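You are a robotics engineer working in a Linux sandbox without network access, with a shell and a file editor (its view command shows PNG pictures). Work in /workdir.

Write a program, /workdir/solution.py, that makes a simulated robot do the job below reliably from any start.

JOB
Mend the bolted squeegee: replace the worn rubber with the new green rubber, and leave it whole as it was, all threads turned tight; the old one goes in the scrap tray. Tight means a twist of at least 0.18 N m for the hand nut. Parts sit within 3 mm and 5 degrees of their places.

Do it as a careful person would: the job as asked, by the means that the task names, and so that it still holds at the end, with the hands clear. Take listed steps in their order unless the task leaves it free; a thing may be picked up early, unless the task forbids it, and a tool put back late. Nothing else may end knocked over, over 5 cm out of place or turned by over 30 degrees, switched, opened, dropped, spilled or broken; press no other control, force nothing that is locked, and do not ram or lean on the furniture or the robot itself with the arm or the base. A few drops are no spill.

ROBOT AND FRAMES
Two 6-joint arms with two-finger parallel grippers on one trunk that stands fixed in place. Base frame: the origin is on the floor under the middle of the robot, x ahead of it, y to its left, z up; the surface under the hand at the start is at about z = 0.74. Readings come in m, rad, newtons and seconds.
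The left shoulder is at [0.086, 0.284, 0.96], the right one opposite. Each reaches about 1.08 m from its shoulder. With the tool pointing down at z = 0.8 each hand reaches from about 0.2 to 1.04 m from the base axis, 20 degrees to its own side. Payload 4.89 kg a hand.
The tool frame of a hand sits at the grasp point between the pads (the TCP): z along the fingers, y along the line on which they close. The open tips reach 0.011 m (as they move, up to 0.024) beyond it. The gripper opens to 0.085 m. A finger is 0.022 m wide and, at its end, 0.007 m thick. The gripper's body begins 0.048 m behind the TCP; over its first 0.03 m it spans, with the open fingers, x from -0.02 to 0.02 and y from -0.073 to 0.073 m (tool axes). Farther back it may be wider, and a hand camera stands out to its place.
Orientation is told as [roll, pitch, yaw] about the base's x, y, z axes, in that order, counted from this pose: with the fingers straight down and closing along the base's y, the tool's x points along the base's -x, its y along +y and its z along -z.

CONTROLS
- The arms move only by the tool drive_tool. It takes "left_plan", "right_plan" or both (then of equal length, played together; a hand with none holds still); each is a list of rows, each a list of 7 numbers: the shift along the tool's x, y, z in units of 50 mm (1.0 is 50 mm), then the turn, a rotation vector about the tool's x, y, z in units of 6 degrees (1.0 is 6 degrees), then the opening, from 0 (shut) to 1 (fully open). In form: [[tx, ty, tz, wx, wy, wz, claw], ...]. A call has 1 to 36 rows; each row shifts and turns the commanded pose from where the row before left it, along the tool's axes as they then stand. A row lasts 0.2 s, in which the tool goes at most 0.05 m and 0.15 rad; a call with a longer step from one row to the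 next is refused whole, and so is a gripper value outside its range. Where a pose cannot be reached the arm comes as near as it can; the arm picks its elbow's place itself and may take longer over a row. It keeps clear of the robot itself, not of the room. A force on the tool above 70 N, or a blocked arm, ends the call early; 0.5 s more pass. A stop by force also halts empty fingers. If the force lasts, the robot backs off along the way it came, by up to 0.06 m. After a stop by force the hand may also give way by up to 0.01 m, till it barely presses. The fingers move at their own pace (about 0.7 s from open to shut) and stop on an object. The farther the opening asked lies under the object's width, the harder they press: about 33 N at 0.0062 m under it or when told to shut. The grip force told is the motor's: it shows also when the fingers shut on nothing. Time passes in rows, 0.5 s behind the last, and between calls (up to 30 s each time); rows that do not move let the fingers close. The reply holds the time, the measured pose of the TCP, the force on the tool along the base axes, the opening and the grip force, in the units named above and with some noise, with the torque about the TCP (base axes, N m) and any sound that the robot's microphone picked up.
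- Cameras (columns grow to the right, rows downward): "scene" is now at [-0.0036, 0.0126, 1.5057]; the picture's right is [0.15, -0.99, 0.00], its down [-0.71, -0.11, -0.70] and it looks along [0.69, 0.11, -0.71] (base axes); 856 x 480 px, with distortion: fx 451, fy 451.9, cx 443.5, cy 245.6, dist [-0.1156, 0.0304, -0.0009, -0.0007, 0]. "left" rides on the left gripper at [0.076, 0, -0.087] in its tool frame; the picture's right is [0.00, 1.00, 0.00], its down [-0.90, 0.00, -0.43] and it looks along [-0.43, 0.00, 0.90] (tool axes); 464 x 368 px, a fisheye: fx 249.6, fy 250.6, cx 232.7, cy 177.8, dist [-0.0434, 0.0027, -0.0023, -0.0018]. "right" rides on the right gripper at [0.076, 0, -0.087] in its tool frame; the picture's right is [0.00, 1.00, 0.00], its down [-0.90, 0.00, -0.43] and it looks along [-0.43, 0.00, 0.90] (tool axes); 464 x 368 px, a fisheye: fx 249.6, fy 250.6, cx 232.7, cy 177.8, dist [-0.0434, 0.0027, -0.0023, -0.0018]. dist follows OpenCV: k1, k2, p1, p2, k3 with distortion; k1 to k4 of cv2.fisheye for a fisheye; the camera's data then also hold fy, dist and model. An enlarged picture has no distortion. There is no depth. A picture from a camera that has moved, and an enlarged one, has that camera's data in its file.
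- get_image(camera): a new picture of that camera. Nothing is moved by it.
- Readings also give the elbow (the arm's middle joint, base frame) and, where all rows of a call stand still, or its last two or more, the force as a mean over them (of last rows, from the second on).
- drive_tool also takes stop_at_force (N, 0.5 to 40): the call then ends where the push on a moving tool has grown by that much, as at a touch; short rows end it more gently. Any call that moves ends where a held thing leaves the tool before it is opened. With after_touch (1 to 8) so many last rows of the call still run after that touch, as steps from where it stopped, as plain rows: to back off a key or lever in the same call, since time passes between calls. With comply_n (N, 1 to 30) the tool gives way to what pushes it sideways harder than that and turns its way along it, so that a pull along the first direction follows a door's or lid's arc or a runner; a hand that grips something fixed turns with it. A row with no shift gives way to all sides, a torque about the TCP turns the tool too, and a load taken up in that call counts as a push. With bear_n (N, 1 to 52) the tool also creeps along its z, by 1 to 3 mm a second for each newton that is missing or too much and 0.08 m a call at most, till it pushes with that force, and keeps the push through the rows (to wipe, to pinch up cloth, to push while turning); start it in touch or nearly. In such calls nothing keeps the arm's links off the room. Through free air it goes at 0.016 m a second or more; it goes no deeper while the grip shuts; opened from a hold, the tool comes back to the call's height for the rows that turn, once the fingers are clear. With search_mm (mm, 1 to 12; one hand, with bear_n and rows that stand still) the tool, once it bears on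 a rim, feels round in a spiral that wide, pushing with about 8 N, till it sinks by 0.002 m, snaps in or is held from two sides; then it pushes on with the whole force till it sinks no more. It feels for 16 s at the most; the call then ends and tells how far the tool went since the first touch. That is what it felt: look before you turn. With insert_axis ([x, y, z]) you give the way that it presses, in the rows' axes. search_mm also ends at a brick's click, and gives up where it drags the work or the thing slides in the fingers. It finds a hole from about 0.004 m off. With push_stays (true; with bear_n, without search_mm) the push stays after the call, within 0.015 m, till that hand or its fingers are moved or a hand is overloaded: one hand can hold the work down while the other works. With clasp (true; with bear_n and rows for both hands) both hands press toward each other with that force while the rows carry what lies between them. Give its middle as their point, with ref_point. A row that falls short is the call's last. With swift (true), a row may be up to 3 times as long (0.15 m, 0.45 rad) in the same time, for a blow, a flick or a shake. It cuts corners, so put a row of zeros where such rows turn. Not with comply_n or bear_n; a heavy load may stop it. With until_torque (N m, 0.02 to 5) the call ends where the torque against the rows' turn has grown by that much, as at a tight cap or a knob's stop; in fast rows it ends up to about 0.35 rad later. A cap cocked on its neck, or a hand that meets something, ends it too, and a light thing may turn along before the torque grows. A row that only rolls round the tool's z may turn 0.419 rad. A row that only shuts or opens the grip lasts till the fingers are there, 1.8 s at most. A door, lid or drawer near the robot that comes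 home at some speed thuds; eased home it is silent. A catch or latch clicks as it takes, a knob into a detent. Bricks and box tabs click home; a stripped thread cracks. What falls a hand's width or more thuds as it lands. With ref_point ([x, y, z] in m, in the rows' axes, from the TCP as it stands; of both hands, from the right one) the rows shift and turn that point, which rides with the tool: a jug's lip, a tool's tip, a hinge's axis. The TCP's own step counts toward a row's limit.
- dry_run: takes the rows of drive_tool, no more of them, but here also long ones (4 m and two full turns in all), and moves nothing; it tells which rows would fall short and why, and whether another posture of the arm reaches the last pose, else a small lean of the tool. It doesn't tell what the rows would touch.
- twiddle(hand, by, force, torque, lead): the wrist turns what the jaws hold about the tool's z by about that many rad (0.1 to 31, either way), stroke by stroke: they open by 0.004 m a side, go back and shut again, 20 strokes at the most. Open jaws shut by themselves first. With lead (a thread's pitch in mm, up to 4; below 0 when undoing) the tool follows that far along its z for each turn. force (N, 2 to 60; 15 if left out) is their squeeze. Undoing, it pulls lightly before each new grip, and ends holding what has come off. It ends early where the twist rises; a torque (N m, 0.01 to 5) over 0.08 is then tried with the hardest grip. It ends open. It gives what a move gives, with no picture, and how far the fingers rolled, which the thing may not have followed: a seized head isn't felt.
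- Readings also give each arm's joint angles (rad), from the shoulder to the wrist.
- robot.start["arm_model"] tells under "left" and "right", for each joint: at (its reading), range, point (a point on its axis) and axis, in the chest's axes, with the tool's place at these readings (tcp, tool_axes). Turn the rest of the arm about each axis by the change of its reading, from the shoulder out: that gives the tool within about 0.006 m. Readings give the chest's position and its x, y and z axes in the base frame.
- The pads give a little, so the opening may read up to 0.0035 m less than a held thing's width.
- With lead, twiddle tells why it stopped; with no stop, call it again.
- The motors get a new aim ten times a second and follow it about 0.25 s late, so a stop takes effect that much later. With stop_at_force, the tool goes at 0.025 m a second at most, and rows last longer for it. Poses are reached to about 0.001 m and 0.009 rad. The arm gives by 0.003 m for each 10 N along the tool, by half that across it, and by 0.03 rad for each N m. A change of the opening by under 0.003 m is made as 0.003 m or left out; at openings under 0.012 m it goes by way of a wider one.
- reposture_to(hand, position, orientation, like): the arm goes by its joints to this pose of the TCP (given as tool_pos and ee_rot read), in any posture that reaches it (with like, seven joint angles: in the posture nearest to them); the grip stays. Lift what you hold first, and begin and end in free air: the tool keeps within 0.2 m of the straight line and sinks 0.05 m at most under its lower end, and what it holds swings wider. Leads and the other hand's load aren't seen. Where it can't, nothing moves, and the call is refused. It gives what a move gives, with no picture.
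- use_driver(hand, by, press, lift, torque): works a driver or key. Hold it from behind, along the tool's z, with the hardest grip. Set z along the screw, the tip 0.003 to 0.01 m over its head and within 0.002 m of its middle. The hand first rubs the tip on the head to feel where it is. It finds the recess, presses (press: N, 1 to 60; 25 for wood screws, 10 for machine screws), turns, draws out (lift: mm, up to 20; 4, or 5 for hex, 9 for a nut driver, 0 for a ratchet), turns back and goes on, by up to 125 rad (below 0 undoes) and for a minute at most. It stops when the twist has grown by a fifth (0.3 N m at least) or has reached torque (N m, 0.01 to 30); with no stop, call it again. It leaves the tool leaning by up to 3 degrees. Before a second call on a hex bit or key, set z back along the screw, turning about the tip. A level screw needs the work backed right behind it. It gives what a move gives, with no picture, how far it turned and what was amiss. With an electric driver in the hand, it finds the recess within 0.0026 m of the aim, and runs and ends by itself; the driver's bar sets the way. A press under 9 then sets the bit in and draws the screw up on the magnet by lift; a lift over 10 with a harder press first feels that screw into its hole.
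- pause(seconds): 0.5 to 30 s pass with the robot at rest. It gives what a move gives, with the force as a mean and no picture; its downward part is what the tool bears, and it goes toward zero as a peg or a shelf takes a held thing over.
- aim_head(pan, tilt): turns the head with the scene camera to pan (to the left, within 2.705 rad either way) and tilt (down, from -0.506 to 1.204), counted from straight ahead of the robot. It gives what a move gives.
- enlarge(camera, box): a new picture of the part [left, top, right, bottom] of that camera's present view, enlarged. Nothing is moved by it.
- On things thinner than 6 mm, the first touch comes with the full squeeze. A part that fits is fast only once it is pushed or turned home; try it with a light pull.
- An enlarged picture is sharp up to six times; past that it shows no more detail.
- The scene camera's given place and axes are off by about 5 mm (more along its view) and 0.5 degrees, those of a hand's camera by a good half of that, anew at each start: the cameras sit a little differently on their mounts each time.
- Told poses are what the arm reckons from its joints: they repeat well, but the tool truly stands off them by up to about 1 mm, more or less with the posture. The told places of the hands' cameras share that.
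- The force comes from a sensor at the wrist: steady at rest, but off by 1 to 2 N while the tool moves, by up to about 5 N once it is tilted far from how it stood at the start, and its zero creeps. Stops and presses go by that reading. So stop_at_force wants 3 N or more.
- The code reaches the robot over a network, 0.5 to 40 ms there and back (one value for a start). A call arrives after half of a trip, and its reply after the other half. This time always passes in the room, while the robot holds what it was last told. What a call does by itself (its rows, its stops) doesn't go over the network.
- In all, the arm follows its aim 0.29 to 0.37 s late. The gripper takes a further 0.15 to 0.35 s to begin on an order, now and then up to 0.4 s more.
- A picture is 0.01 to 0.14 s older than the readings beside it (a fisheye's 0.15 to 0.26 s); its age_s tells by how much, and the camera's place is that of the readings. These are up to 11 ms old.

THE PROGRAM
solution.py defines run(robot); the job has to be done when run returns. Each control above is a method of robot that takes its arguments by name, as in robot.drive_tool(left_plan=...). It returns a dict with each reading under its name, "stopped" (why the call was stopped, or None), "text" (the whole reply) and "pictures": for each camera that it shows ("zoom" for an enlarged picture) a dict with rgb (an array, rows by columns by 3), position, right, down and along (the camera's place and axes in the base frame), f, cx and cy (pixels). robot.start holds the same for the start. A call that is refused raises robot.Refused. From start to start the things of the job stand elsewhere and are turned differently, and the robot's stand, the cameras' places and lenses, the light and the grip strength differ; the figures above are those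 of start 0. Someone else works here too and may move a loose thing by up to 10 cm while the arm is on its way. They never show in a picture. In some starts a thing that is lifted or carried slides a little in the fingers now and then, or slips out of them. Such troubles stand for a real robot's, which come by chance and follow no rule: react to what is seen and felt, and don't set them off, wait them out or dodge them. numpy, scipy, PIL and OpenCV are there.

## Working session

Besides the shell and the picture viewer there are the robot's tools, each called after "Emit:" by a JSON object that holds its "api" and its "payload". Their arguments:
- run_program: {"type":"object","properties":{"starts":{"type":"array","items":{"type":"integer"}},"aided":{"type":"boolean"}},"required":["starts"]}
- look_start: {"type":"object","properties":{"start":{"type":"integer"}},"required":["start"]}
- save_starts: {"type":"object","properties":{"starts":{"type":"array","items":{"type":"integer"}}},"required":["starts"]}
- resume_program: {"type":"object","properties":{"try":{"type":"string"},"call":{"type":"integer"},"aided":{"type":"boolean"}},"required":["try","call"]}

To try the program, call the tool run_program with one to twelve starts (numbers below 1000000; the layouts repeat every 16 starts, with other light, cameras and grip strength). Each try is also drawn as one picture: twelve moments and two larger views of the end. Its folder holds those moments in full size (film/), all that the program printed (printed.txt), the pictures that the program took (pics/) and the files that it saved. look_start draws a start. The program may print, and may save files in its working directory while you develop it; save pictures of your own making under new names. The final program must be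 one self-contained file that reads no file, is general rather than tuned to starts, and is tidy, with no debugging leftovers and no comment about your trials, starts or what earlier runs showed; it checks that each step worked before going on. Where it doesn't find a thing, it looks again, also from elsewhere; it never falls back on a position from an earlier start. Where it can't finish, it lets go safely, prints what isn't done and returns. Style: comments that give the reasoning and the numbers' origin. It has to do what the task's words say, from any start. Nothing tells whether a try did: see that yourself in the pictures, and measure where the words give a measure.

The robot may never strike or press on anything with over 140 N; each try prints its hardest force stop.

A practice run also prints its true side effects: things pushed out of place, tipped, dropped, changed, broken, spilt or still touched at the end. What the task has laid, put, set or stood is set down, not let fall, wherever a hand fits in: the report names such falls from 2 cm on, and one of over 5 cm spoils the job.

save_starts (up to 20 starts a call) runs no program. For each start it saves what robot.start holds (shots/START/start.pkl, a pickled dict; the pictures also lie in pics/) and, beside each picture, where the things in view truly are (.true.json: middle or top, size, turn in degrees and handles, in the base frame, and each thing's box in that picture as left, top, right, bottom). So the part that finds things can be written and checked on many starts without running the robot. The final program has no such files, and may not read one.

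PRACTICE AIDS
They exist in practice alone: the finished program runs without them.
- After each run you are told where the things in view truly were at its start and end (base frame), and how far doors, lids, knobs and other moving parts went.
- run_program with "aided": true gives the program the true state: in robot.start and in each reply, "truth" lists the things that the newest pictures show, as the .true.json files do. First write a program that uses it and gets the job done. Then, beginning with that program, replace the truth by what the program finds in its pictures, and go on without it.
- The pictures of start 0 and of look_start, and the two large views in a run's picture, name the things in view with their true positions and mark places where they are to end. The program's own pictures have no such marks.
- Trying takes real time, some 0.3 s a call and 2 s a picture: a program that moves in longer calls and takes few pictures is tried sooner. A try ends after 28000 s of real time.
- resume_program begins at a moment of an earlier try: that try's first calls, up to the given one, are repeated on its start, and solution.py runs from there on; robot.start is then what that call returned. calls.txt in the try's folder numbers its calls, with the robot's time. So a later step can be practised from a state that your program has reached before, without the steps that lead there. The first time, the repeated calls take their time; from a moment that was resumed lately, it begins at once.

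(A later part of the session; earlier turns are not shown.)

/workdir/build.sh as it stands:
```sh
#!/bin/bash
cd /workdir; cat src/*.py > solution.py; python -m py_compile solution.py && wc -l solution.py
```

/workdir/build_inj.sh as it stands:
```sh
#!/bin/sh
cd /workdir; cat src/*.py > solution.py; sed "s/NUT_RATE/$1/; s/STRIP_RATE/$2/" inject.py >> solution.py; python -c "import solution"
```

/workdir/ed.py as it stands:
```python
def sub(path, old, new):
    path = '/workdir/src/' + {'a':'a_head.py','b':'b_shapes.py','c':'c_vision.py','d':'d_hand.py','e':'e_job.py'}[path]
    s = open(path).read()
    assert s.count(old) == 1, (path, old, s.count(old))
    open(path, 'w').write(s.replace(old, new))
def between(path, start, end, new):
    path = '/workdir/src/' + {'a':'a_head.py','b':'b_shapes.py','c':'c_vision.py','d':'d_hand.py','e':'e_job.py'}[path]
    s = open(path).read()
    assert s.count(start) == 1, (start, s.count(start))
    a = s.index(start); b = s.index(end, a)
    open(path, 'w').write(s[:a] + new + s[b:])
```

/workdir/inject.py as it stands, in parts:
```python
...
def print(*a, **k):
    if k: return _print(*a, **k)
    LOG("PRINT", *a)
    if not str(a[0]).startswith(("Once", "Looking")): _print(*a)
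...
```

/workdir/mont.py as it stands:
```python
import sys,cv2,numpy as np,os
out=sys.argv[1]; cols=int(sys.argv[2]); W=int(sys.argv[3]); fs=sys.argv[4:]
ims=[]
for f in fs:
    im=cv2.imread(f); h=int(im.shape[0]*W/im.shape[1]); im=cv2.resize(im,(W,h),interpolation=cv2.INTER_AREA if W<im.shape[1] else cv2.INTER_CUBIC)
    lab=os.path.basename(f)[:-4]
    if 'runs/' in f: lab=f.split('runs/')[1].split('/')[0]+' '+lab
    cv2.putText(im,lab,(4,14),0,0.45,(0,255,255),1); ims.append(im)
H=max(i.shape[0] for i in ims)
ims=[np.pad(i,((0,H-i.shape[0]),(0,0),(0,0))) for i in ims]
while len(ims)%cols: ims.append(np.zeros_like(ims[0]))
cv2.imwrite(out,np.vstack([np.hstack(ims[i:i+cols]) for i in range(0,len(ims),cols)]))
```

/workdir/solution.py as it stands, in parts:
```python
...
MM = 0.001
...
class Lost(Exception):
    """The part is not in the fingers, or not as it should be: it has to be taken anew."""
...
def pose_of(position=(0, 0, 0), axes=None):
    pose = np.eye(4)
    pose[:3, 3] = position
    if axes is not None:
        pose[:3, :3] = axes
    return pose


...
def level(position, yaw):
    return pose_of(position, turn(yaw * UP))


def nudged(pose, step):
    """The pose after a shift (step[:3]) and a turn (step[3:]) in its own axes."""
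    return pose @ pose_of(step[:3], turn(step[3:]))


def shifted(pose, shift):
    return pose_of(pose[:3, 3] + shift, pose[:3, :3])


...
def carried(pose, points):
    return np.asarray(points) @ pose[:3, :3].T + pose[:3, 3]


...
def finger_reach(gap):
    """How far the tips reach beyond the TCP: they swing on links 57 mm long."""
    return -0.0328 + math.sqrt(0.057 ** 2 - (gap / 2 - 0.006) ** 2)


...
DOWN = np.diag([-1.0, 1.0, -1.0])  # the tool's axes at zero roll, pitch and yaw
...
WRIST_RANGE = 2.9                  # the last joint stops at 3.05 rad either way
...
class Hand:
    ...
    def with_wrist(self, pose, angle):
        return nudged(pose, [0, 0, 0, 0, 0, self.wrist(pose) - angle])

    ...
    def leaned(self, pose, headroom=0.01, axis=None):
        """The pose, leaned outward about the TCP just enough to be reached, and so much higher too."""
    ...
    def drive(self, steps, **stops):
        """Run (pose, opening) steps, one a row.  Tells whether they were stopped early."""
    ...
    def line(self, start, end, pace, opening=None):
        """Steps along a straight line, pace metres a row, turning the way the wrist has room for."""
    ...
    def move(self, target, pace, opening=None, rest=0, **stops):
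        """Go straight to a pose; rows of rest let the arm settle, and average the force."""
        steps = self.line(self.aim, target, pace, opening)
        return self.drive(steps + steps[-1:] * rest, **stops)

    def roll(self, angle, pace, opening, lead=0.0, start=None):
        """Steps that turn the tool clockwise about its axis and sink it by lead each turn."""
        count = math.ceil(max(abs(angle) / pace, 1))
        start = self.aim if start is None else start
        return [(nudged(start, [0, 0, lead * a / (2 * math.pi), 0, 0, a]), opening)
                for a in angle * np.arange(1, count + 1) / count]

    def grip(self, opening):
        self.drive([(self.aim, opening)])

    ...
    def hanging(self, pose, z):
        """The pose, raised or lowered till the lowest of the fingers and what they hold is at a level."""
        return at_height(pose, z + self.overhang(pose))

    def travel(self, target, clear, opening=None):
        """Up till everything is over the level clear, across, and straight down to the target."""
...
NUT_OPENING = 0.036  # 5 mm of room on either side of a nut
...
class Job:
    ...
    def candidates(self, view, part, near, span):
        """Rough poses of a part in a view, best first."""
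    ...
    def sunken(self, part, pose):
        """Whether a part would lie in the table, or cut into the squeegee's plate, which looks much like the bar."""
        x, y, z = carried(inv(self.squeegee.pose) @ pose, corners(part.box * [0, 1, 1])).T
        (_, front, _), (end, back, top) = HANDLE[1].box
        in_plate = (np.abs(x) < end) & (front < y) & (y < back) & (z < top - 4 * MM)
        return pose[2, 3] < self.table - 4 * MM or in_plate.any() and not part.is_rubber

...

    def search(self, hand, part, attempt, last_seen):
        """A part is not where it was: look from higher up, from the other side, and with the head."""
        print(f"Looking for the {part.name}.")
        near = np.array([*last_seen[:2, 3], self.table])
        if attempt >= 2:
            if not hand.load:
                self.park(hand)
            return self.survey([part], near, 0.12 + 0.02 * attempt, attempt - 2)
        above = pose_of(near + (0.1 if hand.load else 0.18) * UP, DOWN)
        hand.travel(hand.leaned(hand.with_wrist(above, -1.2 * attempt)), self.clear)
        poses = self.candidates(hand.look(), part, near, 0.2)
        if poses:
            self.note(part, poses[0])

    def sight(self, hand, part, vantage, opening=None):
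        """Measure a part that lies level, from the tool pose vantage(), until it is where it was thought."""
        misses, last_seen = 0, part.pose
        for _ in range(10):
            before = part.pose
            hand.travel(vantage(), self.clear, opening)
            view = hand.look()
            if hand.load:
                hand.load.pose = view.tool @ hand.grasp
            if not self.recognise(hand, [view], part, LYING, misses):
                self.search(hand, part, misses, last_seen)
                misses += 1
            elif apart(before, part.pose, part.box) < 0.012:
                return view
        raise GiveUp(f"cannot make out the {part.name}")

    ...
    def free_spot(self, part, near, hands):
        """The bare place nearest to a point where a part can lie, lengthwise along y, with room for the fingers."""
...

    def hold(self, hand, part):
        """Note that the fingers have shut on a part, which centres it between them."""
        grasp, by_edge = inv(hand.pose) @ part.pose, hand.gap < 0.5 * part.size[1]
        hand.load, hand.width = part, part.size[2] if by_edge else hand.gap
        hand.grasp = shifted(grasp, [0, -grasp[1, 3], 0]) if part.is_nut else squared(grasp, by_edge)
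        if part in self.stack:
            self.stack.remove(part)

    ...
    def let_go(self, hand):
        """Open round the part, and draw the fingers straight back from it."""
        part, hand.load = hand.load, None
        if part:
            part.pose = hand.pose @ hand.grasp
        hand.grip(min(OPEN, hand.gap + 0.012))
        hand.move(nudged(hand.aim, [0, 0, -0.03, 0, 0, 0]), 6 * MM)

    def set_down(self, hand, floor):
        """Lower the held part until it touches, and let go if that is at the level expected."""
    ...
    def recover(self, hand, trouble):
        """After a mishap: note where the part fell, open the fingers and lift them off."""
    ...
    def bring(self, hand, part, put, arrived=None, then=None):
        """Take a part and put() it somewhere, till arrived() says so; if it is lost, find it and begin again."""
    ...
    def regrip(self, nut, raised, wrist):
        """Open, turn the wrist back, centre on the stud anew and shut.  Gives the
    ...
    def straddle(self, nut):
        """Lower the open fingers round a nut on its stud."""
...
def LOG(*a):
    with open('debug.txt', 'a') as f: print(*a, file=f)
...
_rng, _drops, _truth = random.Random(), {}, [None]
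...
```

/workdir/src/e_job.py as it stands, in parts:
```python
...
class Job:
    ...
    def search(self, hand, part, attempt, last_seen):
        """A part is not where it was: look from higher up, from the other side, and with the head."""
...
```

```bash
cd /workdir && cp -r src src_035 && cat > recheck.py <<'EOF'

# ---- practice only: measure every nut's twist once more at the end ----
_steps = Job.steps
def _recheck(self, nut):
    hand = self.left
    self.straddle(nut)
    _, idle = self.regrip(nut, 0.0, WRIST_RANGE)
    hand.drive([(nudged(hand.aim, [0, 0, 5.5 * MM, 0, 0, 0]), 0.0)] * 2)
    twists = []
    while len(twists) < 12 and (not twists or twists[-1] < 0.25):
        hand.drive(hand.roll(0.02, 0.1, 0.0) * 2)
        twists.append(hand.twist - idle)
    LOG("  RECHECK", nut.name, np.array(twists))
    hand.grip(NUT_OPENING)
    hand.move(nudged(hand.aim, [0, 0, -0.035, 0, 0, 0]), 5 * MM)
Job.steps = lambda self: _steps(self)[:-1] + [("recheck", lambda n=n: _recheck(self, n)) for n in self.nuts] + _steps(self)[-1:]
EOF
./build.sh && cat recheck.py >> solution.py && python -c "import solution" && echo ok
```

```text
1434 solution.py
ok
```

Emit:
{"api": "run_program", "payload": {"starts": [44,45,46,47,48,49]}}

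```text
start 44: the program ran to its end; ended at 1203 s after 619 calls; force stops 0; side effects: none; picture: runs/036_start44/film.png
truly, at the start (base frame, m): squeegee handle middle [0.842, 0.129, 0.758], turned -38.0 degrees; green rubber middle [0.891, 0.414, 0.765], turned -103.0 degrees; clamp bar middle [0.825, 0.106, 0.76], turned -38.0 degrees; hand nut middle [0.765, 0.152, 0.773], turned -38.0 degrees; hand nut middle [0.825, 0.106, 0.773], turned -38.0 degrees; hand nut middle [0.884, 0.06, 0.773], turned -38.0 degrees; worn rubber middle [0.818, 0.097, 0.751], turned -38.0 degrees; scrap tray top [0.9, -0.208, 0.744], turned -96.0 degrees; scrap tray middle [0.9, -0.208, 0.755], turned -96.0 degrees
truly, at the end (base frame, m): squeegee handle middle [0.842, 0.134, 0.758], turned -36.0 degrees; green rubber middle [0.819, 0.102, 0.751], turned -35.0 degrees; clamp bar middle [0.825, 0.111, 0.76], turned -35.0 degrees; hand nut middle [0.764, 0.155, 0.773], turned -30.0 degrees; hand nut middle [0.825, 0.111, 0.773], turned -30.0 degrees; hand nut middle [0.886, 0.067, 0.773], turned -35.0 degrees; worn rubber middle [0.901, -0.21, 0.748], turned -96.0 degrees; scrap tray top [0.901, -0.208, 0.744], turned -96.0 degrees; folded teal t-shirt middle [0.655, -0.629, 0.792], turned -90.0 degrees; folded teal t-shirt middle [0.662, -0.623, 0.771], turned -89.0 degrees; folded teal t-shirt middle [0.654, -0.631, 0.75], turned -91.0 degrees
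The squeegee is mended.

start 45: the program ran to its end; ended at 1166 s after 648 calls; force stops 0; side effects: none; picture: runs/036_start45/film.png
truly, at the start (base frame, m): squeegee handle middle [0.784, 0.157, 0.758], turned -131.0 degrees; green rubber middle [0.89, 0.46, 0.765], turned -98.0 degrees; clamp bar middle [0.763, 0.175, 0.76], turned -131.0 degrees; hand nut middle [0.812, 0.232, 0.773], turned -131.0 degrees; hand nut middle [0.763, 0.175, 0.773], turned -131.0 degrees; hand nut middle [0.713, 0.119, 0.773], turned -131.0 degrees; worn rubber middle [0.755, 0.183, 0.751], turned -131.0 degrees; scrap tray top [0.855, -0.161, 0.744], turned -78.0 degrees; scrap tray middle [0.855, -0.161, 0.755], turned -78.0 degrees; spares board middle [0.89, 0.46, 0.75], turned -98.0 degrees; folded teal t-shirt middle [0.705, -0.579, 0.792], turned -90.0 degrees; folded teal t-shirt middle [0.712, -0.573, 0.771], turned -89.0 degrees
truly, at the end (base frame, m): squeegee handle middle [0.795, 0.149, 0.758], turned -135.0 degrees; green rubber middle [0.768, 0.177, 0.751], turned -135.0 degrees; clamp bar middle [0.774, 0.169, 0.76], turned -135.0 degrees; hand nut middle [0.828, 0.223, 0.773], turned 48.0 degrees; hand nut middle [0.775, 0.17, 0.773], turned 45.0 degrees; hand nut middle [0.722, 0.117, 0.773], turned 43.0 degrees; worn rubber middle [0.857, -0.163, 0.748], turned -78.0 degrees; scrap tray top [0.855, -0.161, 0.744], turned -78.0 degrees; folded teal t-shirt middle [0.705, -0.579, 0.792], turned -90.0 degrees; folded teal t-shirt middle [0.712, -0.573, 0.771], turned -89.0 degrees; folded teal t-shirt middle [0.704, -0.581, 0.75], turned -91.0 degrees; spares board middle [0.89, 0.46, 0.75], turned -98.0 degrees
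The squeegee is mended.

start 46: the program ran to its end; ended at 1259 s after 636 calls; force stops 0; side effects: none; picture: runs/036_start46/film.png
truly, at the start (base frame, m): squeegee handle middle [0.888, 0.199, 0.758], turned -85.0 degrees; green rubber middle [0.805, 0.475, 0.765], turned -87.0 degrees; clamp bar middle [0.86, 0.197, 0.76], turned -85.0 degrees; hand nut middle [0.854, 0.272, 0.773], turned -85.0 degrees; hand nut middle [0.86, 0.197, 0.773], turned -85.0 degrees; hand nut middle [0.866, 0.122, 0.773], turned -85.0 degrees; worn rubber middle [0.849, 0.196, 0.751], turned -85.0 degrees; scrap tray top [0.843, -0.104, 0.744], turned -95.0 degrees; spares board middle [0.805, 0.475, 0.75], turned -87.0 degrees; scrap tray middle [0.843, -0.104, 0.755], turned -95.0 degrees
truly, at the end (base frame, m): squeegee handle middle [0.895, 0.209, 0.758], turned -79.0 degrees; green rubber middle [0.856, 0.201, 0.751], turned -79.0 degrees; clamp bar middle [0.867, 0.205, 0.76], turned -80.0 degrees; hand nut middle [0.853, 0.278, 0.773], turned -61.0 degrees; hand nut middle [0.867, 0.204, 0.773], turned -68.0 degrees; hand nut middle [0.881, 0.13, 0.773], turned -148.0 degrees; worn rubber middle [0.843, -0.105, 0.748], turned -95.0 degrees; scrap tray top [0.843, -0.103, 0.744], turned -95.0 degrees; folded teal t-shirt middle [0.655, -0.529, 0.792], turned -90.0 degrees; folded teal t-shirt middle [0.662, -0.523, 0.771], turned -89.0 degrees; folded teal t-shirt middle [0.654, -0.531, 0.75], turned -91.0 degrees; spares board middle [0.805, 0.475, 0.75], turned -87.0 degrees
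Looking for the hand nut 3.
The squeegee is mended.

start 47: the program ran to its end; ended at 1189 s after 629 calls; force stops 0; side effects: none; picture: runs/036_start47/film.png
truly, at the start (base frame, m): squeegee handle middle [0.815, 0.215, 0.758], turned -137.0 degrees; green rubber middle [0.848, 0.57, 0.765], turned -112.0 degrees; clamp bar middle [0.796, 0.236, 0.76], turned -137.0 degrees; hand nut middle [0.851, 0.287, 0.773], turned -137.0 degrees; hand nut middle [0.796, 0.236, 0.773], turned -137.0 degrees; hand nut middle [0.741, 0.184, 0.773], turned -137.0 degrees; worn rubber middle [0.788, 0.244, 0.751], turned -137.0 degrees; scrap tray top [0.9, -0.121, 0.744], turned -92.0 degrees; spares board middle [0.848, 0.57, 0.75], turned -112.0 degrees
truly, at the end (base frame, m): squeegee handle middle [0.819, 0.21, 0.758], turned -135.0 degrees; green rubber middle [0.792, 0.239, 0.751], turned -136.0 degrees; clamp bar middle [0.799, 0.231, 0.76], turned -135.0 degrees; hand nut middle [0.853, 0.283, 0.773], turned 51.0 degrees; hand nut middle [0.799, 0.231, 0.773], turned 47.0 degrees; hand nut middle [0.746, 0.178, 0.773], turned 46.0 degrees; worn rubber middle [0.901, -0.122, 0.748], turned -92.0 degrees; scrap tray top [0.9, -0.121, 0.744], turned -92.0 degrees; folded teal t-shirt middle [0.655, -0.529, 0.792], turned -90.0 degrees; folded teal t-shirt middle [0.662, -0.523, 0.771], turned -89.0 degrees; folded teal t-shirt middle [0.654, -0.531, 0.75], turned -91.0 degrees; spares board middle [0.849, 0.57, 0.75], turned -112.0 degrees
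Once more: the worn rubber slipped out of the fingers.
The squeegee is mended.

start 48: the program ran to its end; ended at 6973 s after 2758 calls; force stops 0; side effects: none; picture: runs/036_start48/film.png
truly, at the start (base frame, m): squeegee handle middle [0.73, 0.096, 0.758], turned -135.0 degrees; green rubber middle [0.863, 0.429, 0.765], turned -108.0 degrees; clamp bar middle [0.71, 0.116, 0.76], turned -135.0 degrees; hand nut middle [0.762, 0.169, 0.773], turned -135.0 degrees; hand nut middle [0.71, 0.116, 0.773], turned -135.0 degrees; hand nut middle [0.657, 0.063, 0.773], turned -135.0 degrees; worn rubber middle [0.702, 0.124, 0.751], turned -135.0 degrees; scrap tray top [0.841, -0.184, 0.744], turned -84.0 degrees; spares board middle [0.863, 0.429, 0.75], turned -108.0 degrees; scrap tray middle [0.841, -0.184, 0.755], turned -84.0 degrees
truly, at the end (base frame, m): squeegee handle middle [0.786, 0.093, 0.758], turned -148.0 degrees; green rubber middle [0.764, 0.126, 0.751], turned -148.0 degrees; clamp bar middle [0.771, 0.118, 0.76], turned -148.0 degrees; hand nut middle [0.632, 0.23, 0.748], turned -7.0 degrees; hand nut middle [0.529, 0.09, 0.748], turned 28.0 degrees; hand nut middle [0.53, 0.0, 0.748], turned 33.0 degrees; worn rubber middle [0.841, -0.188, 0.748], turned -84.0 degrees; scrap tray top [0.841, -0.184, 0.744], turned -84.0 degrees; folded teal t-shirt middle [0.655, -0.579, 0.792], turned -90.0 degrees; folded teal t-shirt middle [0.662, -0.573, 0.771], turned -89.0 degrees; folded teal t-shirt middle [0.654, -0.581, 0.75], turned -91.0 degrees; spares board middle [0.863, 0.429, 0.75], turned -108.0 degrees
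Once more: the hand nut 1 slipped out of the fingers.
Once more: the green rubber slipped out of the fingers.
Once more: the green rubber was laid flat, to be taken squarely.
Once more: the hand nut 1 was laid flat, to be taken squarely.
Once more: hand nut 1 did not take the thread.
Once more: the hand nut 1 was laid flat, to be taken squarely.
Once more: the fingers did not close on hand nut 1.
Once more: hand nut 1 did not take the thread.
Once more: hand nut 1 did not take the thread.
Once more: hand nut 1 did not take the thread.
Once more: the hand nut 1 was laid flat, to be taken squarely.
Once more: the hand nut 1 was laid flat, to be taken squarely.
Once more: the hand nut 1 was laid flat, to be taken squarely.
Once more: the fingers did not close on hand nut 1.
Once more: the hand nut 1 was laid flat, to be taken squarely.
Once more: hand nut 1 did not take the thread.
Once more: hand nut 1 did not take the thread.
Once more: the hand nut 1 has shifted in the fingers.
Once more: hand nut 1 did not take the thread.
Once more: hand nut 1 did not take the thread.
Once more: hand nut 1 did not take the thread.
Once more: hand nut 1 did not take the thread.
Looking for the hand nut 1.
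Once more: the fingers did not close on hand nut 1.
Once more: the fingers did not close on hand nut 1.
Once more: the fingers did not close on hand nut 1.
Once more: hand nut 1 did not take the thread.
Once more: hand nut 1 did not take the thread.
Once more: hand nut 1 did not take the thread.
Once more: the fingers did not close on hand nut 1.
Once more: hand nut 1 did not take the thread.
Once more: hand nut 1 did not take the thread.
Stopped: cannot get the hand nut 1 to its place.
Not done: put on and tighten hand nut 1; put on and tighten hand nut 2; put on and tighten hand nut 3; recheck; recheck; recheck; take the hands away.

start 49: the program ran to its end; ended at 1211 s after 628 calls; force stops 0; side effects: none; picture: runs/036_start49/film.png
truly, at the start (base frame, m): squeegee handle middle [0.904, 0.218, 0.758], turned -98.0 degrees; green rubber middle [0.911, 0.569, 0.765], turned -123.0 degrees; clamp bar middle [0.876, 0.222, 0.76], turned -98.0 degrees; hand nut middle [0.886, 0.297, 0.773], turned -98.0 degrees; hand nut middle [0.876, 0.222, 0.773], turned -98.0 degrees; hand nut middle [0.866, 0.148, 0.773], turned -98.0 degrees; worn rubber middle [0.865, 0.224, 0.751], turned -98.0 degrees; scrap tray top [0.97, -0.127, 0.744], turned -90.0 degrees
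truly, at the end (base frame, m): squeegee handle middle [0.92, 0.223, 0.758], turned -94.0 degrees; green rubber middle [0.881, 0.225, 0.751], turned -95.0 degrees; clamp bar middle [0.892, 0.225, 0.76], turned -94.0 degrees; hand nut middle [0.897, 0.3, 0.773], turned 90.0 degrees; hand nut middle [0.891, 0.225, 0.773], turned 82.0 degrees; hand nut middle [0.886, 0.15, 0.773], turned -79.0 degrees; worn rubber middle [0.976, -0.129, 0.748], turned -91.0 degrees; scrap tray top [0.97, -0.127, 0.744], turned -90.0 degrees; folded teal t-shirt middle [0.755, -0.529, 0.792], turned -90.0 degrees; folded teal t-shirt middle [0.762, -0.523, 0.771], turned -89.0 degrees; folded teal t-shirt middle [0.754, -0.531, 0.75], turned -91.0 degrees
Looking for the scrap tray.
The squeegee is mended.
```

```bash
cd /workdir && for s in 44 45 46 47 49; do grep -E "RECHECK" runs/036_start$s/debug.txt | cut -c1-110; done; echo; grep -nE "^==|^LOST|nut 1 n|weight|sunk|wrench|nut up|turn " runs/036_start48/debug.txt | sed 's/  */ /g' | cut -c1-170 | awk 'NR<=9 || /put on and tighten/{f=1} NR<=9{print; f=0; next} f&&c++<45{print}'
```

```text
  RECHECK hand nut 1 [0.29]
  RECHECK hand nut 2 [0.21 0.26]
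  RECHECK hand nut 3 [0.21 0.26]
  RECHECK hand nut 1 [0.09 0.07 0.07 0.17 0.19 0.16 0.21 0.22 0.18 0.27]
  RECHECK hand nut 2 [0.03 0.02 0.1  0.15 0.27]
  RECHECK hand nut 3 [0.06 0.12 0.11 0.18 0.17 0.14 0.14 0.15 0.2  0.23 0.17 0.19]
  RECHECK hand nut 1 [0.12 0.17 0.26]
  RECHECK hand nut 2 [0.12 0.19 0.2  0.26]
  RECHECK hand nut 3 [0.2  0.17 0.26]
  RECHECK hand nut 1 [0.11 0.13 0.21 0.23 0.24 0.2  0.23 0.24 0.24 0.3 ]
  RECHECK hand nut 2 [0.17 0.13 0.13 0.14 0.09 0.13 0.13 0.17 0.27]
  RECHECK hand nut 3 [0.14 0.09 0.12 0.16 0.22 0.28]
  RECHECK hand nut 1 [0.24 0.36]
  RECHECK hand nut 2 [0.1  0.22 0.18 0.2  0.31]
  RECHECK hand nut 3 [0.18 0.22 0.15 0.18 0.16 0.13 0.16 0.28]

1:== look round 0.0
6:== take off hand nut 1 49.3
10: turn -1.19 [-2. 0.2 7. ] [0.03, 0.1, 0.0] 
24:LOST the hand nut 1 slipped out of the fingers 142.9 [0.53 0.17 0.79] stopped in row 5 (left hand): the held thing left the tool; 
25: fit11 hand nut 1 n2 share 0.00 NOEND [529.26 170.2 756.08] yaw -137.52 tilt 0.5
26: fit12 hand nut 1 n2 share 0.00 NOEND [527.99 174.62 744.78] yaw -141.17 tilt 3.9
27: fit13 hand nut 1 n2 share 0.88 [476.76 191.77 736.52] yaw -157.15 tilt 3.1
28: fit14 hand nut 1 n2 share 0.22 [407.72 117.73 781.72] yaw -179.95 tilt 20.4
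29: fit15 hand nut 1 n2 share 0.00 NOEND [529.26 170.2 756.08] yaw -137.52 tilt 0.5
158:== put on and tighten hand nut 1 771.7
159: fit98 hand nut 1 n2 share 0.93 [529.26 170.2 736.76] yaw -156.60 tilt 4.3
165: fit99 hand nut 1 n1 share 1.00 [528.56 171.35 736.75] yaw -155.83 tilt 4.2 held [ 0.02 0.73 28.19] change [ 0.08 -0.73 0. ] [ 0. -0. 0.74]
166: weight hand nut 1 0.05 gap 0.0264 attempt 0
167:LOST the hand nut 1 was laid flat, to be taken squarely 813.7 [0.53 0.24 0.8 ] 
168: fit100 hand nut 1 n2 share 0.97 [528.9 240.59 737.48] yaw -157.03 tilt 2.7
169: fit101 hand nut 1 n1 share 1.00 [529.09 240.51 737.41] yaw -156.66 tilt 0.1 held [-1.07 0.01 27.92] change [-0.51 -0.02 -0. ] [-0. 0. 0.39]
170: weight hand nut 1 0.67 gap 0.0264 attempt 0
172: fit103 hand nut 1 n1 share 1.00 [769.6 160.73 788.32] yaw -44.07 tilt 0.1 held [-0.97 -0.01 27.92] change [ 0.1 0.02 -0. ] [-0. -0. -0.]
173: sunk 0 8.0 [ 0.24 -0.25] 0.17 [ 0.5 0.6 -0.4] False
176: turn 5.81 [0.7 0. 2.8] [-0.01, 0.06, 0.04] 
179: turn 5.81 [3.2 0.2 2.5] [0.01, -0.01, 0.0] 
182: turn 5.8 [ 0. -0.6 3. ] [0.05, 0.01, 0.05] 
185: turn 5.81 [3. 0. 2.7] [0.02, 0.02, 0.02] 
188: turn 5.81 [ 0.2 -0.1 5. ] [0.02, 0.06, 0.04] 
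191: turn 5.81 [ 0. -1.8 3.7] [0.06, 0.11, 0.04] 
194: turn 5.8 [-1.6 0. 5.1] [0.09, -0.13, 0.04] 
197: turn 5.8 [-0.3 -0.9 6.2] [0.11, 0.03, 0.04] 
200: turn 5.8 [-0.8 -0.2 5.3] [0.04, 0.04, 0.03] 
203: turn 5.8 [ 2.7 -0.5 1.7] [0.08, 0.04, 0.03] 
206: turn 5.8 [-1.1 -1.6 5.6] [-0.04, 0.07, 0.05] 
210: turn -1.19 [-1.4 0.8 8.4] [0.16, 0.04, -0.04] 
224:LOST hand nut 1 did not take the thread 1169.9 [0.61 0.16 0.8 ] 
225: fit123 hand nut 1 n2 share 1.00 [610.89 160.1 736.07] yaw -130.63 tilt 4.2
226: fit124 hand nut 1 n2 share 1.00 [610.89 160.1 736.07] yaw -130.63 tilt 4.2
227: fit125 hand nut 1 n2 share 1.00 [610.99 160.12 736.08] yaw 157.47 tilt 4.7
228: fit126 hand nut 1 n2 share 1.00 [610.91 160.13 736.13] yaw -130.57 tilt 4.6
229: fit127 hand nut 1 n2 share 1.00 [610.98 160.07 736.06] yaw 157.59 tilt 4.3
230: fit128 hand nut 1 n2 share 1.00 [610.8 160.04 736.1 ] yaw -59.01 tilt 3.6
231: fit129 hand nut 1 n2 share 1.00 [610.96 160.09 736.06] yaw 157.45 tilt 4.3
237: fit130 hand nut 1 n1 share 0.87 [610.97 160.83 736.2 ] yaw -130.82 tilt 4.6 held [-0.86 0.04 27.78] change [-1.06 0.04 -0. ] [ 0. 0. -0.24]
238: weight hand nut 1 0.43 gap 0.026 attempt 0
239:LOST the hand nut 1 was laid flat, to be taken squarely 1218.2 [0.61 0.23 0.79] 
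240: fit131 hand nut 1 n2 share 0.95 [609.67 229.46 737.2 ] yaw -126.94 tilt 3.5
241: fit132 hand nut 1 n1 share 0.91 [608.75 229.52 737.27] yaw -127.15 tilt 0.0 held [-0.43 -0.04 27.81] change [0.16 0.03 0. ] [ 0. 0. -0.17]
242: weight hand nut 1 0.54 gap 0.026 attempt 0
244: fit134 hand nut 1 n1 share 1.00 [774.18 159.81 788.93] yaw -41.43 tilt 0.6 held [-0.34 0.01 27.81] change [ 0.09 -0.05 -0. ] [ 0. -0. -0.25]
245: sunk 0 7.5 [0. 0.14] 0.19 [0.5 0.1 0.3] False
248: turn 5.81 [ 0.1 -0.2 3.8] [0.03, 0.02, 0.03] 
251: turn 5.8 [ 1.7 -0.7 2.9] [-0.05, 0.14, 0.02] 
254: turn 5.81 [-0.1 -0.7 4. ] [0.05, 0.05, 0.03] 
257: turn 5.8 [-0.8 0. 3.8] [0.02, -0.03, 0.02] 
260: turn 5.8 [-0.9 -0.3 6.4] [0.09, 0.02, 0.04] 
263: turn 5.8 [ 1.7 -0.9 5.6] [0.03, 0.1, 0.05] 
266: turn 5.8 [ 2.6 -1.7 4.5] [-0.14, 0.11, 0.04] 
```

```bash
cd /workdir && for s in 44 45 47; do echo "-- $s"; sed -n '/put on and tighten hand nut 1/,$p' runs/036_start$s/debug.txt | grep -E "wrench|RECHECK|^==|regrip" | awk '/regrip/{r=$0; next} /^==/{next} {print r; print}' | sed 's/  */ /g; s/np.float64//g' | cut -c1-190; done; python mont.py tmp/m.png 1 1400 runs/036_start48/fit098.jpg runs/036_start48/fit123.jpg; ls runs/036_start48 | grep -v fit
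```

```text
-- 44
 regrip [-0.3 -0.5 -0.2] -36.3 ((-0.32), -0.01)
 wrench [0. 0.09 0.14 0.13 0.12 0.2 0.28 0.26 0.32] [-3.3 0.7 9. ]
 regrip [-0.1 0. 0.5] -36.6 ((-0.65), -0.03)
 wrench [0. 0.09 0.22 0.18 0.23 0.25 0.29 0.35] [-3.4 0.8 8.5]
 regrip [-1.4 0.5 0.4] -36.1 ((-1.31), -0.02)
 wrench [0. 0.02 0.09 0.04 0.06 0.17 0.18 0.17 0.19 0.26 0.2 0.17 0.1 0.19 0.27 0.36] [1. 1.4 6.3]
 regrip [-0.2 0. 1.3] -35.6 ((-0.34), -0.04)
 RECHECK hand nut 1 [0.29]
 regrip [0.2 0.8 1.9] -35.9 ((-0.46), -0.03)
 RECHECK hand nut 2 [0.21 0.26]
 regrip [-1.4 2. 2. ] -36.5 ((-0.99), -0.01)
 RECHECK hand nut 3 [0.21 0.26]
-- 45
 regrip [ 0.2 -0.4 1. ] -131.2 ((-0.06), -0.01)
 wrench [0. 0.04 0.09 0.07 0.18 0.19 0.15 0.19 0.29 0.27 0.32] [-1. 0.1 8.3]
 regrip [-0. -0. 0.5] -130.5 ((0.01), 0.0)
 wrench [ 0. -0.02 0.03 0.04 0.15 0.16 0.21 0.25 0.29 0.26 0.33] [-2.2 -1.9 9.7]
 regrip [ 0.5 -0.2 2.2] -129.7 ((0.1), -0.01)
 wrench [0. 0.06 0.05 0.07 0.06 0.16 0.22 0.27 0.24 0.2 0.15 0.1 0.28 0.19 0.28 0.27] [ 0.4 -0.5 4.2]
 regrip [ 0.8 -0.1 1.1] -134.8 ((0.18), 0.0)
 RECHECK hand nut 1 [0.09 0.07 0.07 0.17 0.19 0.16 0.21 0.22 0.18 0.27]
 regrip [ 0.1 -0.2 0.9] -134.7 ((0.27), 0.0)
 RECHECK hand nut 2 [0.03 0.02 0.1 0.15 0.27]
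 regrip [-0.2 0.5 1.4] -134.7 ((0.17), -0.01)
 RECHECK hand nut 3 [0.06 0.12 0.11 0.18 0.17 0.14 0.14 0.15 0.2 0.23 0.17 0.19]
-- 47
 regrip [ 0.8 -0.2 -0.1] -136.7 ((-0.26), 0.0)
 wrench [0. 0.05 0.01 0.01 0.05 0.13 0.13 0.12 0.22 0.3 ] [-3.1 -3. 9.2]
 regrip [-0.1 -0.2 -0. ] -135.9 ((-0.08), 0.0)
 wrench [0. 0.12 0.13 0.16 0.18 0.23 0.29 0.28 0.3 ] [-3.7 -0.4 9.5]
 regrip [ 0.2 -0.4 0.3] -135.3 ((0.2), 0.0)
 wrench [0. 0.04 0. 0.05 0.1 0.2 0.18 0.18 0.21 0.28 0.32] [-5.3 -2.1 12.4]
 regrip [ 1.6 -1.4 -0.2] -135.5 ((0.43), -0.01)
 RECHECK hand nut 1 [0.11 0.13 0.21 0.23 0.24 0.2 0.23 0.24 0.24 0.3 ]
 regrip [ 0.4 -1.4 0.6] -135.4 ((0.05), 0.01)
 RECHECK hand nut 2 [0.17 0.13 0.13 0.14 0.09 0.13 0.13 0.17 0.27]
 regrip [-0.7 -0.9 0.2] -135.4 ((0.69), 0.01)
 RECHECK hand nut 3 [0.14 0.09 0.12 0.16 0.22 0.28]
calls.txt
debug.txt
film
film.png
pics
printed.txt
solution.py
```

View /workdir/tmp/m.png

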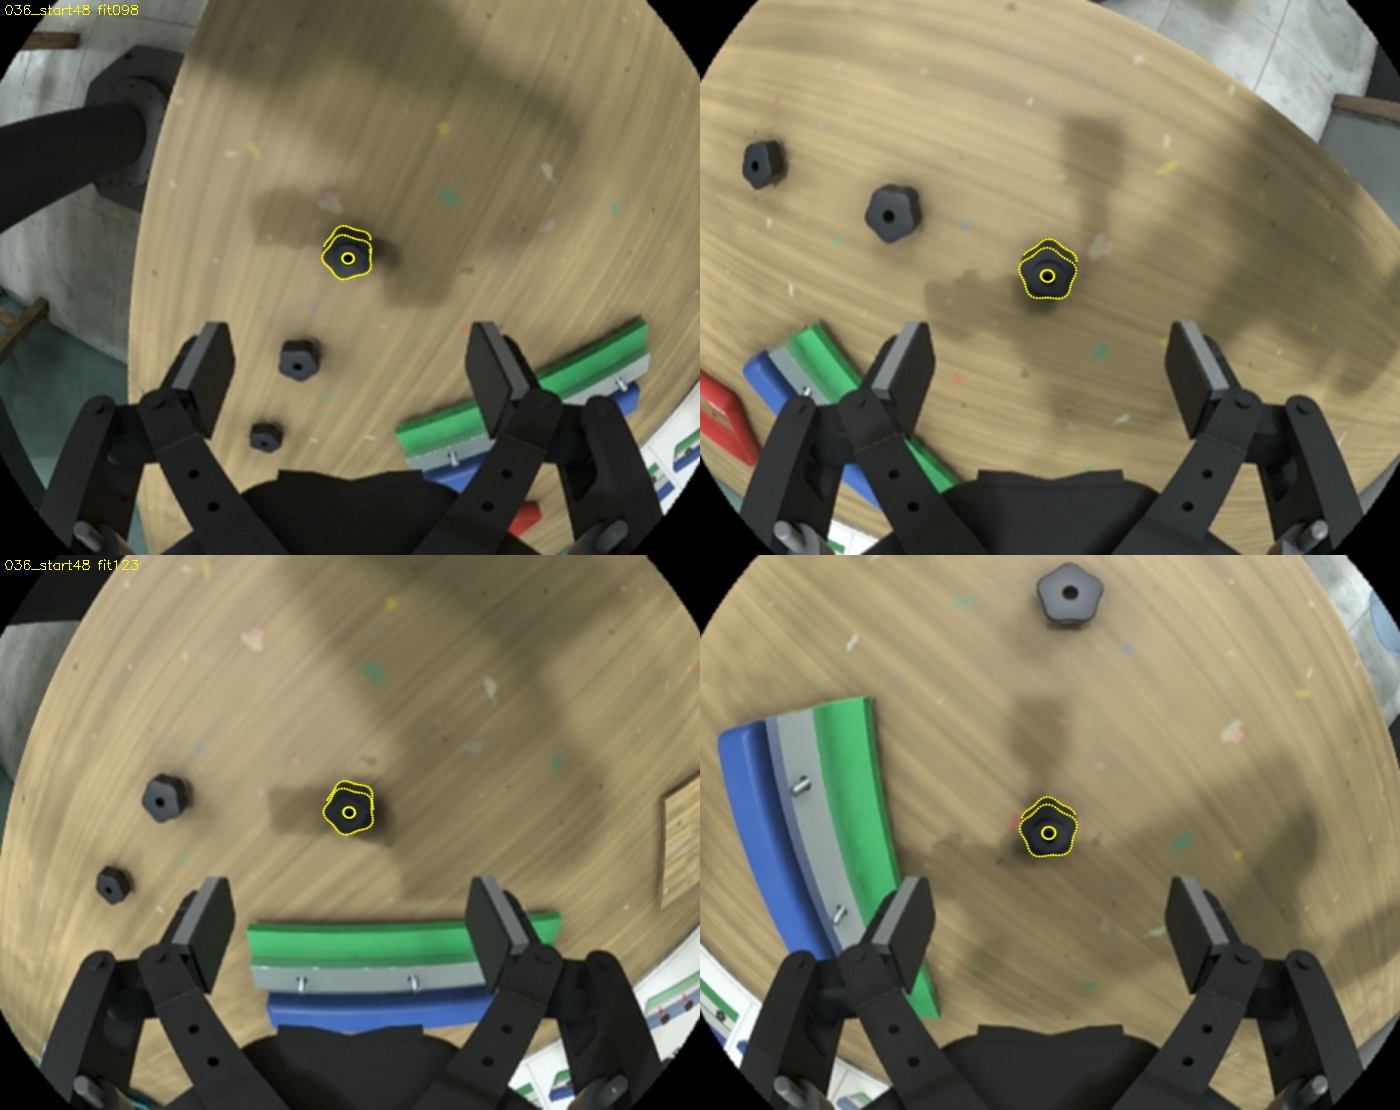

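```bash
cd /workdir && python - <<'EOF'
import glob,re,numpy as np
up=[];dn=[]
for f in glob.glob('runs/02[01]_*/debug.txt')+glob.glob('runs/036_*/debug.txt'):
    t=None;prev=''
    for l in open(f):
        if l.startswith('table'): t=float(l.split()[1])*1000
        m=re.search(r'hand nut (\d) n2 share (\S+) +\[(.*?)\] yaw (\S+) tilt (\S+)',l)
        if m and float(m[2])>0.6 and float(m[5])>0:
            z=float(m[3].split()[2])-t
            (dn if '036_start48' in f and m[1]=='1' else up).append((z,float(m[5]),float(m[2])))
for n,a in(('upright',up),('upside down',dn)):
    a=np.array(a);print(n,len(a));print(np.round(np.percentile(a,[0,2,25,50,75,98,100],axis=0).T,2))
EOF
grep -h "^table" runs/036*/debug.txt | cut -c1-14 | tr '\n' ' '; sed -n 1,12p runs/036_start48/calls.txt | cut -c1-150; grep -n "" runs/036_start44/calls.txt | awk -F'[ :]+' 'NR%60==0' | cut -c1-100
```

```text
upright 86
[[-1.14 -1.06 -0.78 -0.53 -0.22  0.27  0.33]
 [ 0.1   0.2   0.3   0.7   1.2   2.1   2.8 ]
 [ 0.87  0.92  0.98  1.    1.    1.    1.  ]]
upside down 40
[[-4.37 -4.31 -4.04 -3.59 -3.29 21.34 23.76]
 [ 1.1   1.18  2.12  2.85  4.2  11.75 32.5 ]
 [ 0.67  0.83  0.92  0.94  1.    1.    1.  ]]
table 0.739816 table 0.739916 table 0.740116 table 0.740016 table 0.740116 table 0.740016 1 2.8 s drive_tool
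2 4.1 s drive_tool
3 6.0 s drive_tool
4 7.3 s drive_tool
5 7.4 s get_image
6 12.3 s drive_tool
7 14.2 s drive_tool
8 18.8 s drive_tool
9 20.5 s drive_tool
10 22.6 s drive_tool
11 23.9 s drive_tool
12 23.9 s get_image
60:60 115.9 s drive_tool
120:120 251.1 s drive_tool
180:180 382.3 s drive_tool
240:240 492.5 s drive_tool
300:300 584.2 s drive_tool
360:360 671.7 s drive_tool
420:420 802.3 s get_image
480:480 937.0 s drive_tool
540:540 1060.5 s get_image
600:600 1164.8 s drive_tool
```

```bash
cd /workdir && python - <<'EOF'
from ed import *
sub('e', '''        """Whether a part would lie in the table, or cut into the squeegee's plate, which looks much like the bar."""
''', '''        """Whether a part would lie in the table, or cut into the squeegee's plate, which looks much like the bar.

        A nut's height is seen to 1 mm.  Upside down, its knob is 4 mm lower, and so it seems sunken."""
''')
sub('e', '''        return pose[2, 3] < self.table - 4 * MM or in_plate.any() and not part.is_rubber''',
 '''        return pose[2, 3] < self.table - (2 if part.is_nut else 4) * MM or in_plate.any() and not part.is_rubber''')
sub('e', '''    def search(self, hand, part, attempt, last_seen):''', '''    def lies_tipped(self, views, nut):
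        """Whether both views show something of a nut's size and colour at one place on the table; if so, note it."""
        near = np.array([*nut.pose[:2, 3], self.table + 2 * MM])
        seen = [pose[:3, 3] for view in views for pose in self.candidates(view, nut, near, 0.04)[:1]]
        found = len(seen) == 2 and norm(seen[0] - seen[1]) < 8 * MM
        if found:
            nut.pose = level([*np.mean(seen, axis=0)[:2], self.table], 0)
        return found

    def search(self, hand, part, attempt, last_seen):''')
sub('e', '''                self.search(hand, part, misses, last_seen)
                misses += 1
                continue
''', '''                if part.is_nut and misses and self.lies_tipped(views, part):
                    self.tip_over(hand, part)
                    last_seen = part.pose
                else:
                    self.search(hand, part, misses, last_seen)
                    misses += 1
                continue
''')
sub('e', '''    def hold(self, hand, part):''', '''    def tip_over(self, hand, nut):
        """Give a nut that fell on its side or its top a quarter turn about the line on which the jaws close.

        It is taken with the tool leaning 32 degrees toward the camera, and laid down with it leaning 50 degrees
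        the other way, as far as camera and wrist stay off the table.  It topples from 60 degrees on."""
        def leaning(place, lean):
            tool = nudged(hand.with_wrist(pose_of(place[:3, 3], DOWN), wrist), [0, 0, 0, 0, math.radians(lean), 0])
            return hand.hanging(nudged(tool, [0, 0, 7 * MM - finger_reach(nut.size[1]), 0, 0, 0]), self.table + 2.5 * MM)

        print(f"Turning over {nut.name}.")
        for wrist in (0.0, -math.pi / 2):
            tool = leaning(nut.pose, -32)
            hand.travel(nudged(tool, [0, 0, -0.035, 0, 0, 0]), self.clear, 0.05)
            hand.move(tool, 4 * MM, stop_at_force=5)
            hand.grip(0.0)
            LOG("  PRINT tip", round(wrist, 1), hand.gap, hand.force, np.round((hand.pose - tool)[:3, 3] * 1000))
            if abs(hand.gap - nut.size[1]) < 6 * MM:  # held by its two faces, it would only roll
                self.hold(hand, nut)
                # The wrist swings 0.19 m outward, which the arm reaches only near the table's front.
                spot = self.free_spot(nut, np.array([0.55, nut.pose[1, 3], self.table]), [hand])
                hand.travel(hand.hanging(leaning(spot, 50), self.clear - 6 * MM), self.clear)
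                if not self.set_down(hand, self.table):
                    raise Lost(f"{nut.name} met something on its way down")
                nut.pose = spot
                return
            self.let_go(hand)

    def hold(self, hand, part):''')
EOF
cat > inject_nut.py <<'EOF'

# ---- practice only: one nut is dropped again and again ----
def _drop_test(self, n):
    hand, nut = self.left, self.nuts[0]
    def put():
        over = _rng.random() < OVER
        if over:
            place = carried(self.squeegee.pose, [-0.075 + _rng.gauss(0, .004), _rng.gauss(0, .004), 0]) if _rng.random() < .6 else carried(self.squeegee.pose, [_rng.uniform(-.1, -.04), _rng.uniform(-.06, .02), 0])
            lean = _rng.uniform(-.1, .1)
        else:
            place = self.squeegee.pose[:3, 3] + [_rng.uniform(-.2, -.14), _rng.uniform(-.1, .1), 0]
            lean = _rng.uniform(.5, .87)
        tool = nudged(hand.with_wrist(pose_of(place, DOWN), _rng.uniform(-2, 2)), [0, 0, 0, 0, lean, 0])
        hand.travel(hand.leaned(hand.hanging(tool, self.clear + 0.002)), self.clear)
        hand.load = None
        hand.drive([(hand.aim, 0.045)] + hand.line(hand.aim, shifted(hand.aim, [0, _rng.uniform(-.02, .02), 0.002]), 0.01, 0.045))
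        hand.load = nut
        self.recover(hand, Lost(f"INJ nut {n} over {over}"))
    self.bring(hand, nut, put)
Job.steps = lambda self: _steps(self)[:2] + [(f"drop {n}", lambda n=n: _drop_test(self, n)) for n in range(DROPS)]
_recognise = Job.recognise
def _log_recognise(self, hand, views, part, freedom, misses, reach=14.0):
    ok = _recognise(self, hand, views, part, freedom, misses, reach)
    if part.is_nut:
        ts = [t for t in _truth[0] or [] if t['name'] in part.name and 'centre' in t]
        ts = [t for t in ts if min(norm(np.array(t['centre'][:2]) - o.pose[:2, 3]) for o in self.nuts[1:]) > 0.012]
        LOG("SEEN ?", ok, [(np.round(carried(inv(self.squeegee.pose), t['centre']) * 1000).astype(int).tolist(), t['tilt']) for t in ts])
    return ok
Job.recognise = _log_recognise
EOF
cat > build_nut.sh <<'EOF'
#!/bin/sh
cd /workdir; ./build_inj.sh 0 0; sed "s/OVER/$1/; s/DROPS/$2/" inject_nut.py >> solution.py; python -c "import solution" && echo ok
EOF
chmod +x build_nut.sh; ./build_nut.sh 0 7
```

```text
ok
```

Emit:
{"api": "run_program", "payload": {"starts": [0,1,12], "aided": true}}

```text
start 0: the program ran to its end; ended at 1818 s after 1073 calls; force stops 0; side effects: scrap tray was pushed out of place; picture: runs/037_start0/film.png
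truly, at the start (base frame, m): squeegee handle middle [0.73, 0.096, 0.758], turned -135.0 degrees; green rubber middle [0.863, 0.429, 0.765], turned -108.0 degrees; clamp bar middle [0.71, 0.116, 0.76], turned -135.0 degrees; hand nut middle [0.762, 0.169, 0.773], turned -135.0 degrees; hand nut middle [0.71, 0.116, 0.773], turned -135.0 degrees; hand nut middle [0.657, 0.063, 0.773], turned -135.0 degrees; worn rubber middle [0.702, 0.124, 0.751], turned -135.0 degrees; scrap tray top [0.841, -0.184, 0.744], turned -84.0 degrees; scrap tray middle [0.841, -0.184, 0.755], turned -84.0 degrees; folded teal t-shirt middle [0.655, -0.579, 0.792], turned -90.0 degrees; folded teal t-shirt middle [0.662, -0.573, 0.771], turned -89.0 degrees; folded teal t-shirt middle [0.654, -0.581, 0.75], turned -91.0 degrees; spares board middle [0.863, 0.429, 0.75], turned -108.0 degrees
truly, at the end (base frame, m): squeegee handle middle [0.658, -0.244, 0.758], turned -134.0 degrees; green rubber middle [0.863, 0.429, 0.765], turned -108.0 degrees; clamp bar middle [0.637, -0.225, 0.76], turned -134.0 degrees; hand nut middle [0.543, 0.019, 0.753], turned 3.0 degrees; hand nut middle [0.638, -0.225, 0.773], turned -134.0 degrees; hand nut middle [0.585, -0.278, 0.773], turned -135.0 degrees; worn rubber middle [0.63, -0.217, 0.751], turned -134.0 degrees; scrap tray top [0.897, -0.244, 0.744], turned -100.0 degrees; folded teal t-shirt middle [0.655, -0.579, 0.792], turned -90.0 degrees; folded teal t-shirt middle [0.662, -0.573, 0.771], turned -89.0 degrees; folded teal t-shirt middle [0.654, -0.581, 0.75], turned -91.0 degrees; spares board middle [0.863, 0.429, 0.75], turned -108.0 degrees
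Turning over hand nut 1.
Turning over hand nut 1.
Turning over hand nut 1.
Stopped: no room on the table for the hand nut 1.
Not done: drop 4; drop 5; drop 6.

start 1: the program ran to its end; ended at 1785 s after 1063 calls; force stops 0; side effects: none; picture: runs/037_start1/film.png
truly, at the start (base frame, m): squeegee handle middle [0.904, 0.218, 0.758], turned -98.0 degrees; green rubber middle [0.911, 0.569, 0.765], turned -123.0 degrees; clamp bar middle [0.876, 0.222, 0.76], turned -98.0 degrees; hand nut middle [0.886, 0.297, 0.773], turned -98.0 degrees; hand nut middle [0.876, 0.222, 0.773], turned -98.0 degrees; hand nut middle [0.866, 0.148, 0.773], turned -98.0 degrees; worn rubber middle [0.865, 0.224, 0.751], turned -98.0 degrees; scrap tray top [0.97, -0.127, 0.744], turned -90.0 degrees; spares board middle [0.911, 0.569, 0.75], turned -123.0 degrees; scrap tray middle [0.97, -0.127, 0.755], turned -90.0 degrees
truly, at the end (base frame, m): squeegee handle middle [0.937, 0.148, 0.758], turned -138.0 degrees; green rubber middle [0.911, 0.569, 0.765], turned -123.0 degrees; clamp bar middle [0.918, 0.17, 0.76], turned -138.0 degrees; hand nut middle [0.744, 0.241, 0.748], turned 118.0 degrees; hand nut middle [0.918, 0.17, 0.773], turned -138.0 degrees; hand nut middle [0.862, 0.12, 0.773], turned -40.0 degrees; worn rubber middle [0.911, 0.178, 0.751], turned -138.0 degrees; scrap tray top [0.97, -0.127, 0.744], turned -90.0 degrees; folded teal t-shirt middle [0.755, -0.529, 0.792], turned -90.0 degrees; folded teal t-shirt middle [0.762, -0.523, 0.771], turned -89.0 degrees; folded teal t-shirt middle [0.754, -0.531, 0.75], turned -91.0 degrees
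Turning over hand nut 1.
Turning over hand nut 1.
Turning over hand nut 1.
Stopped: cannot get the hand nut 1 to its place.
Not done: drop 4; drop 5; drop 6.

start 12: the program ran to its end; ended at 442 s after 259 calls; force stops 0; side effects: sq nut on the floor; picture: runs/037_start12/film.png
truly, at the start (base frame, m): squeegee handle middle [0.842, 0.129, 0.758], turned -38.0 degrees; green rubber middle [0.891, 0.414, 0.765], turned -103.0 degrees; clamp bar middle [0.825, 0.106, 0.76], turned -38.0 degrees; hand nut middle [0.765, 0.152, 0.773], turned -38.0 degrees; hand nut middle [0.825, 0.106, 0.773], turned -38.0 degrees; hand nut middle [0.884, 0.06, 0.773], turned -38.0 degrees; worn rubber middle [0.818, 0.097, 0.751], turned -38.0 degrees; scrap tray top [0.9, -0.208, 0.744], turned -96.0 degrees; scrap tray middle [0.9, -0.208, 0.755], turned -96.0 degrees; spares board middle [0.891, 0.414, 0.75], turned -103.0 degrees
truly, at the end (base frame, m): 
Stopped: cannot find the hand nut 1.
Not done: drop 1; drop 2; drop 3; drop 4; drop 5; drop 6.
```

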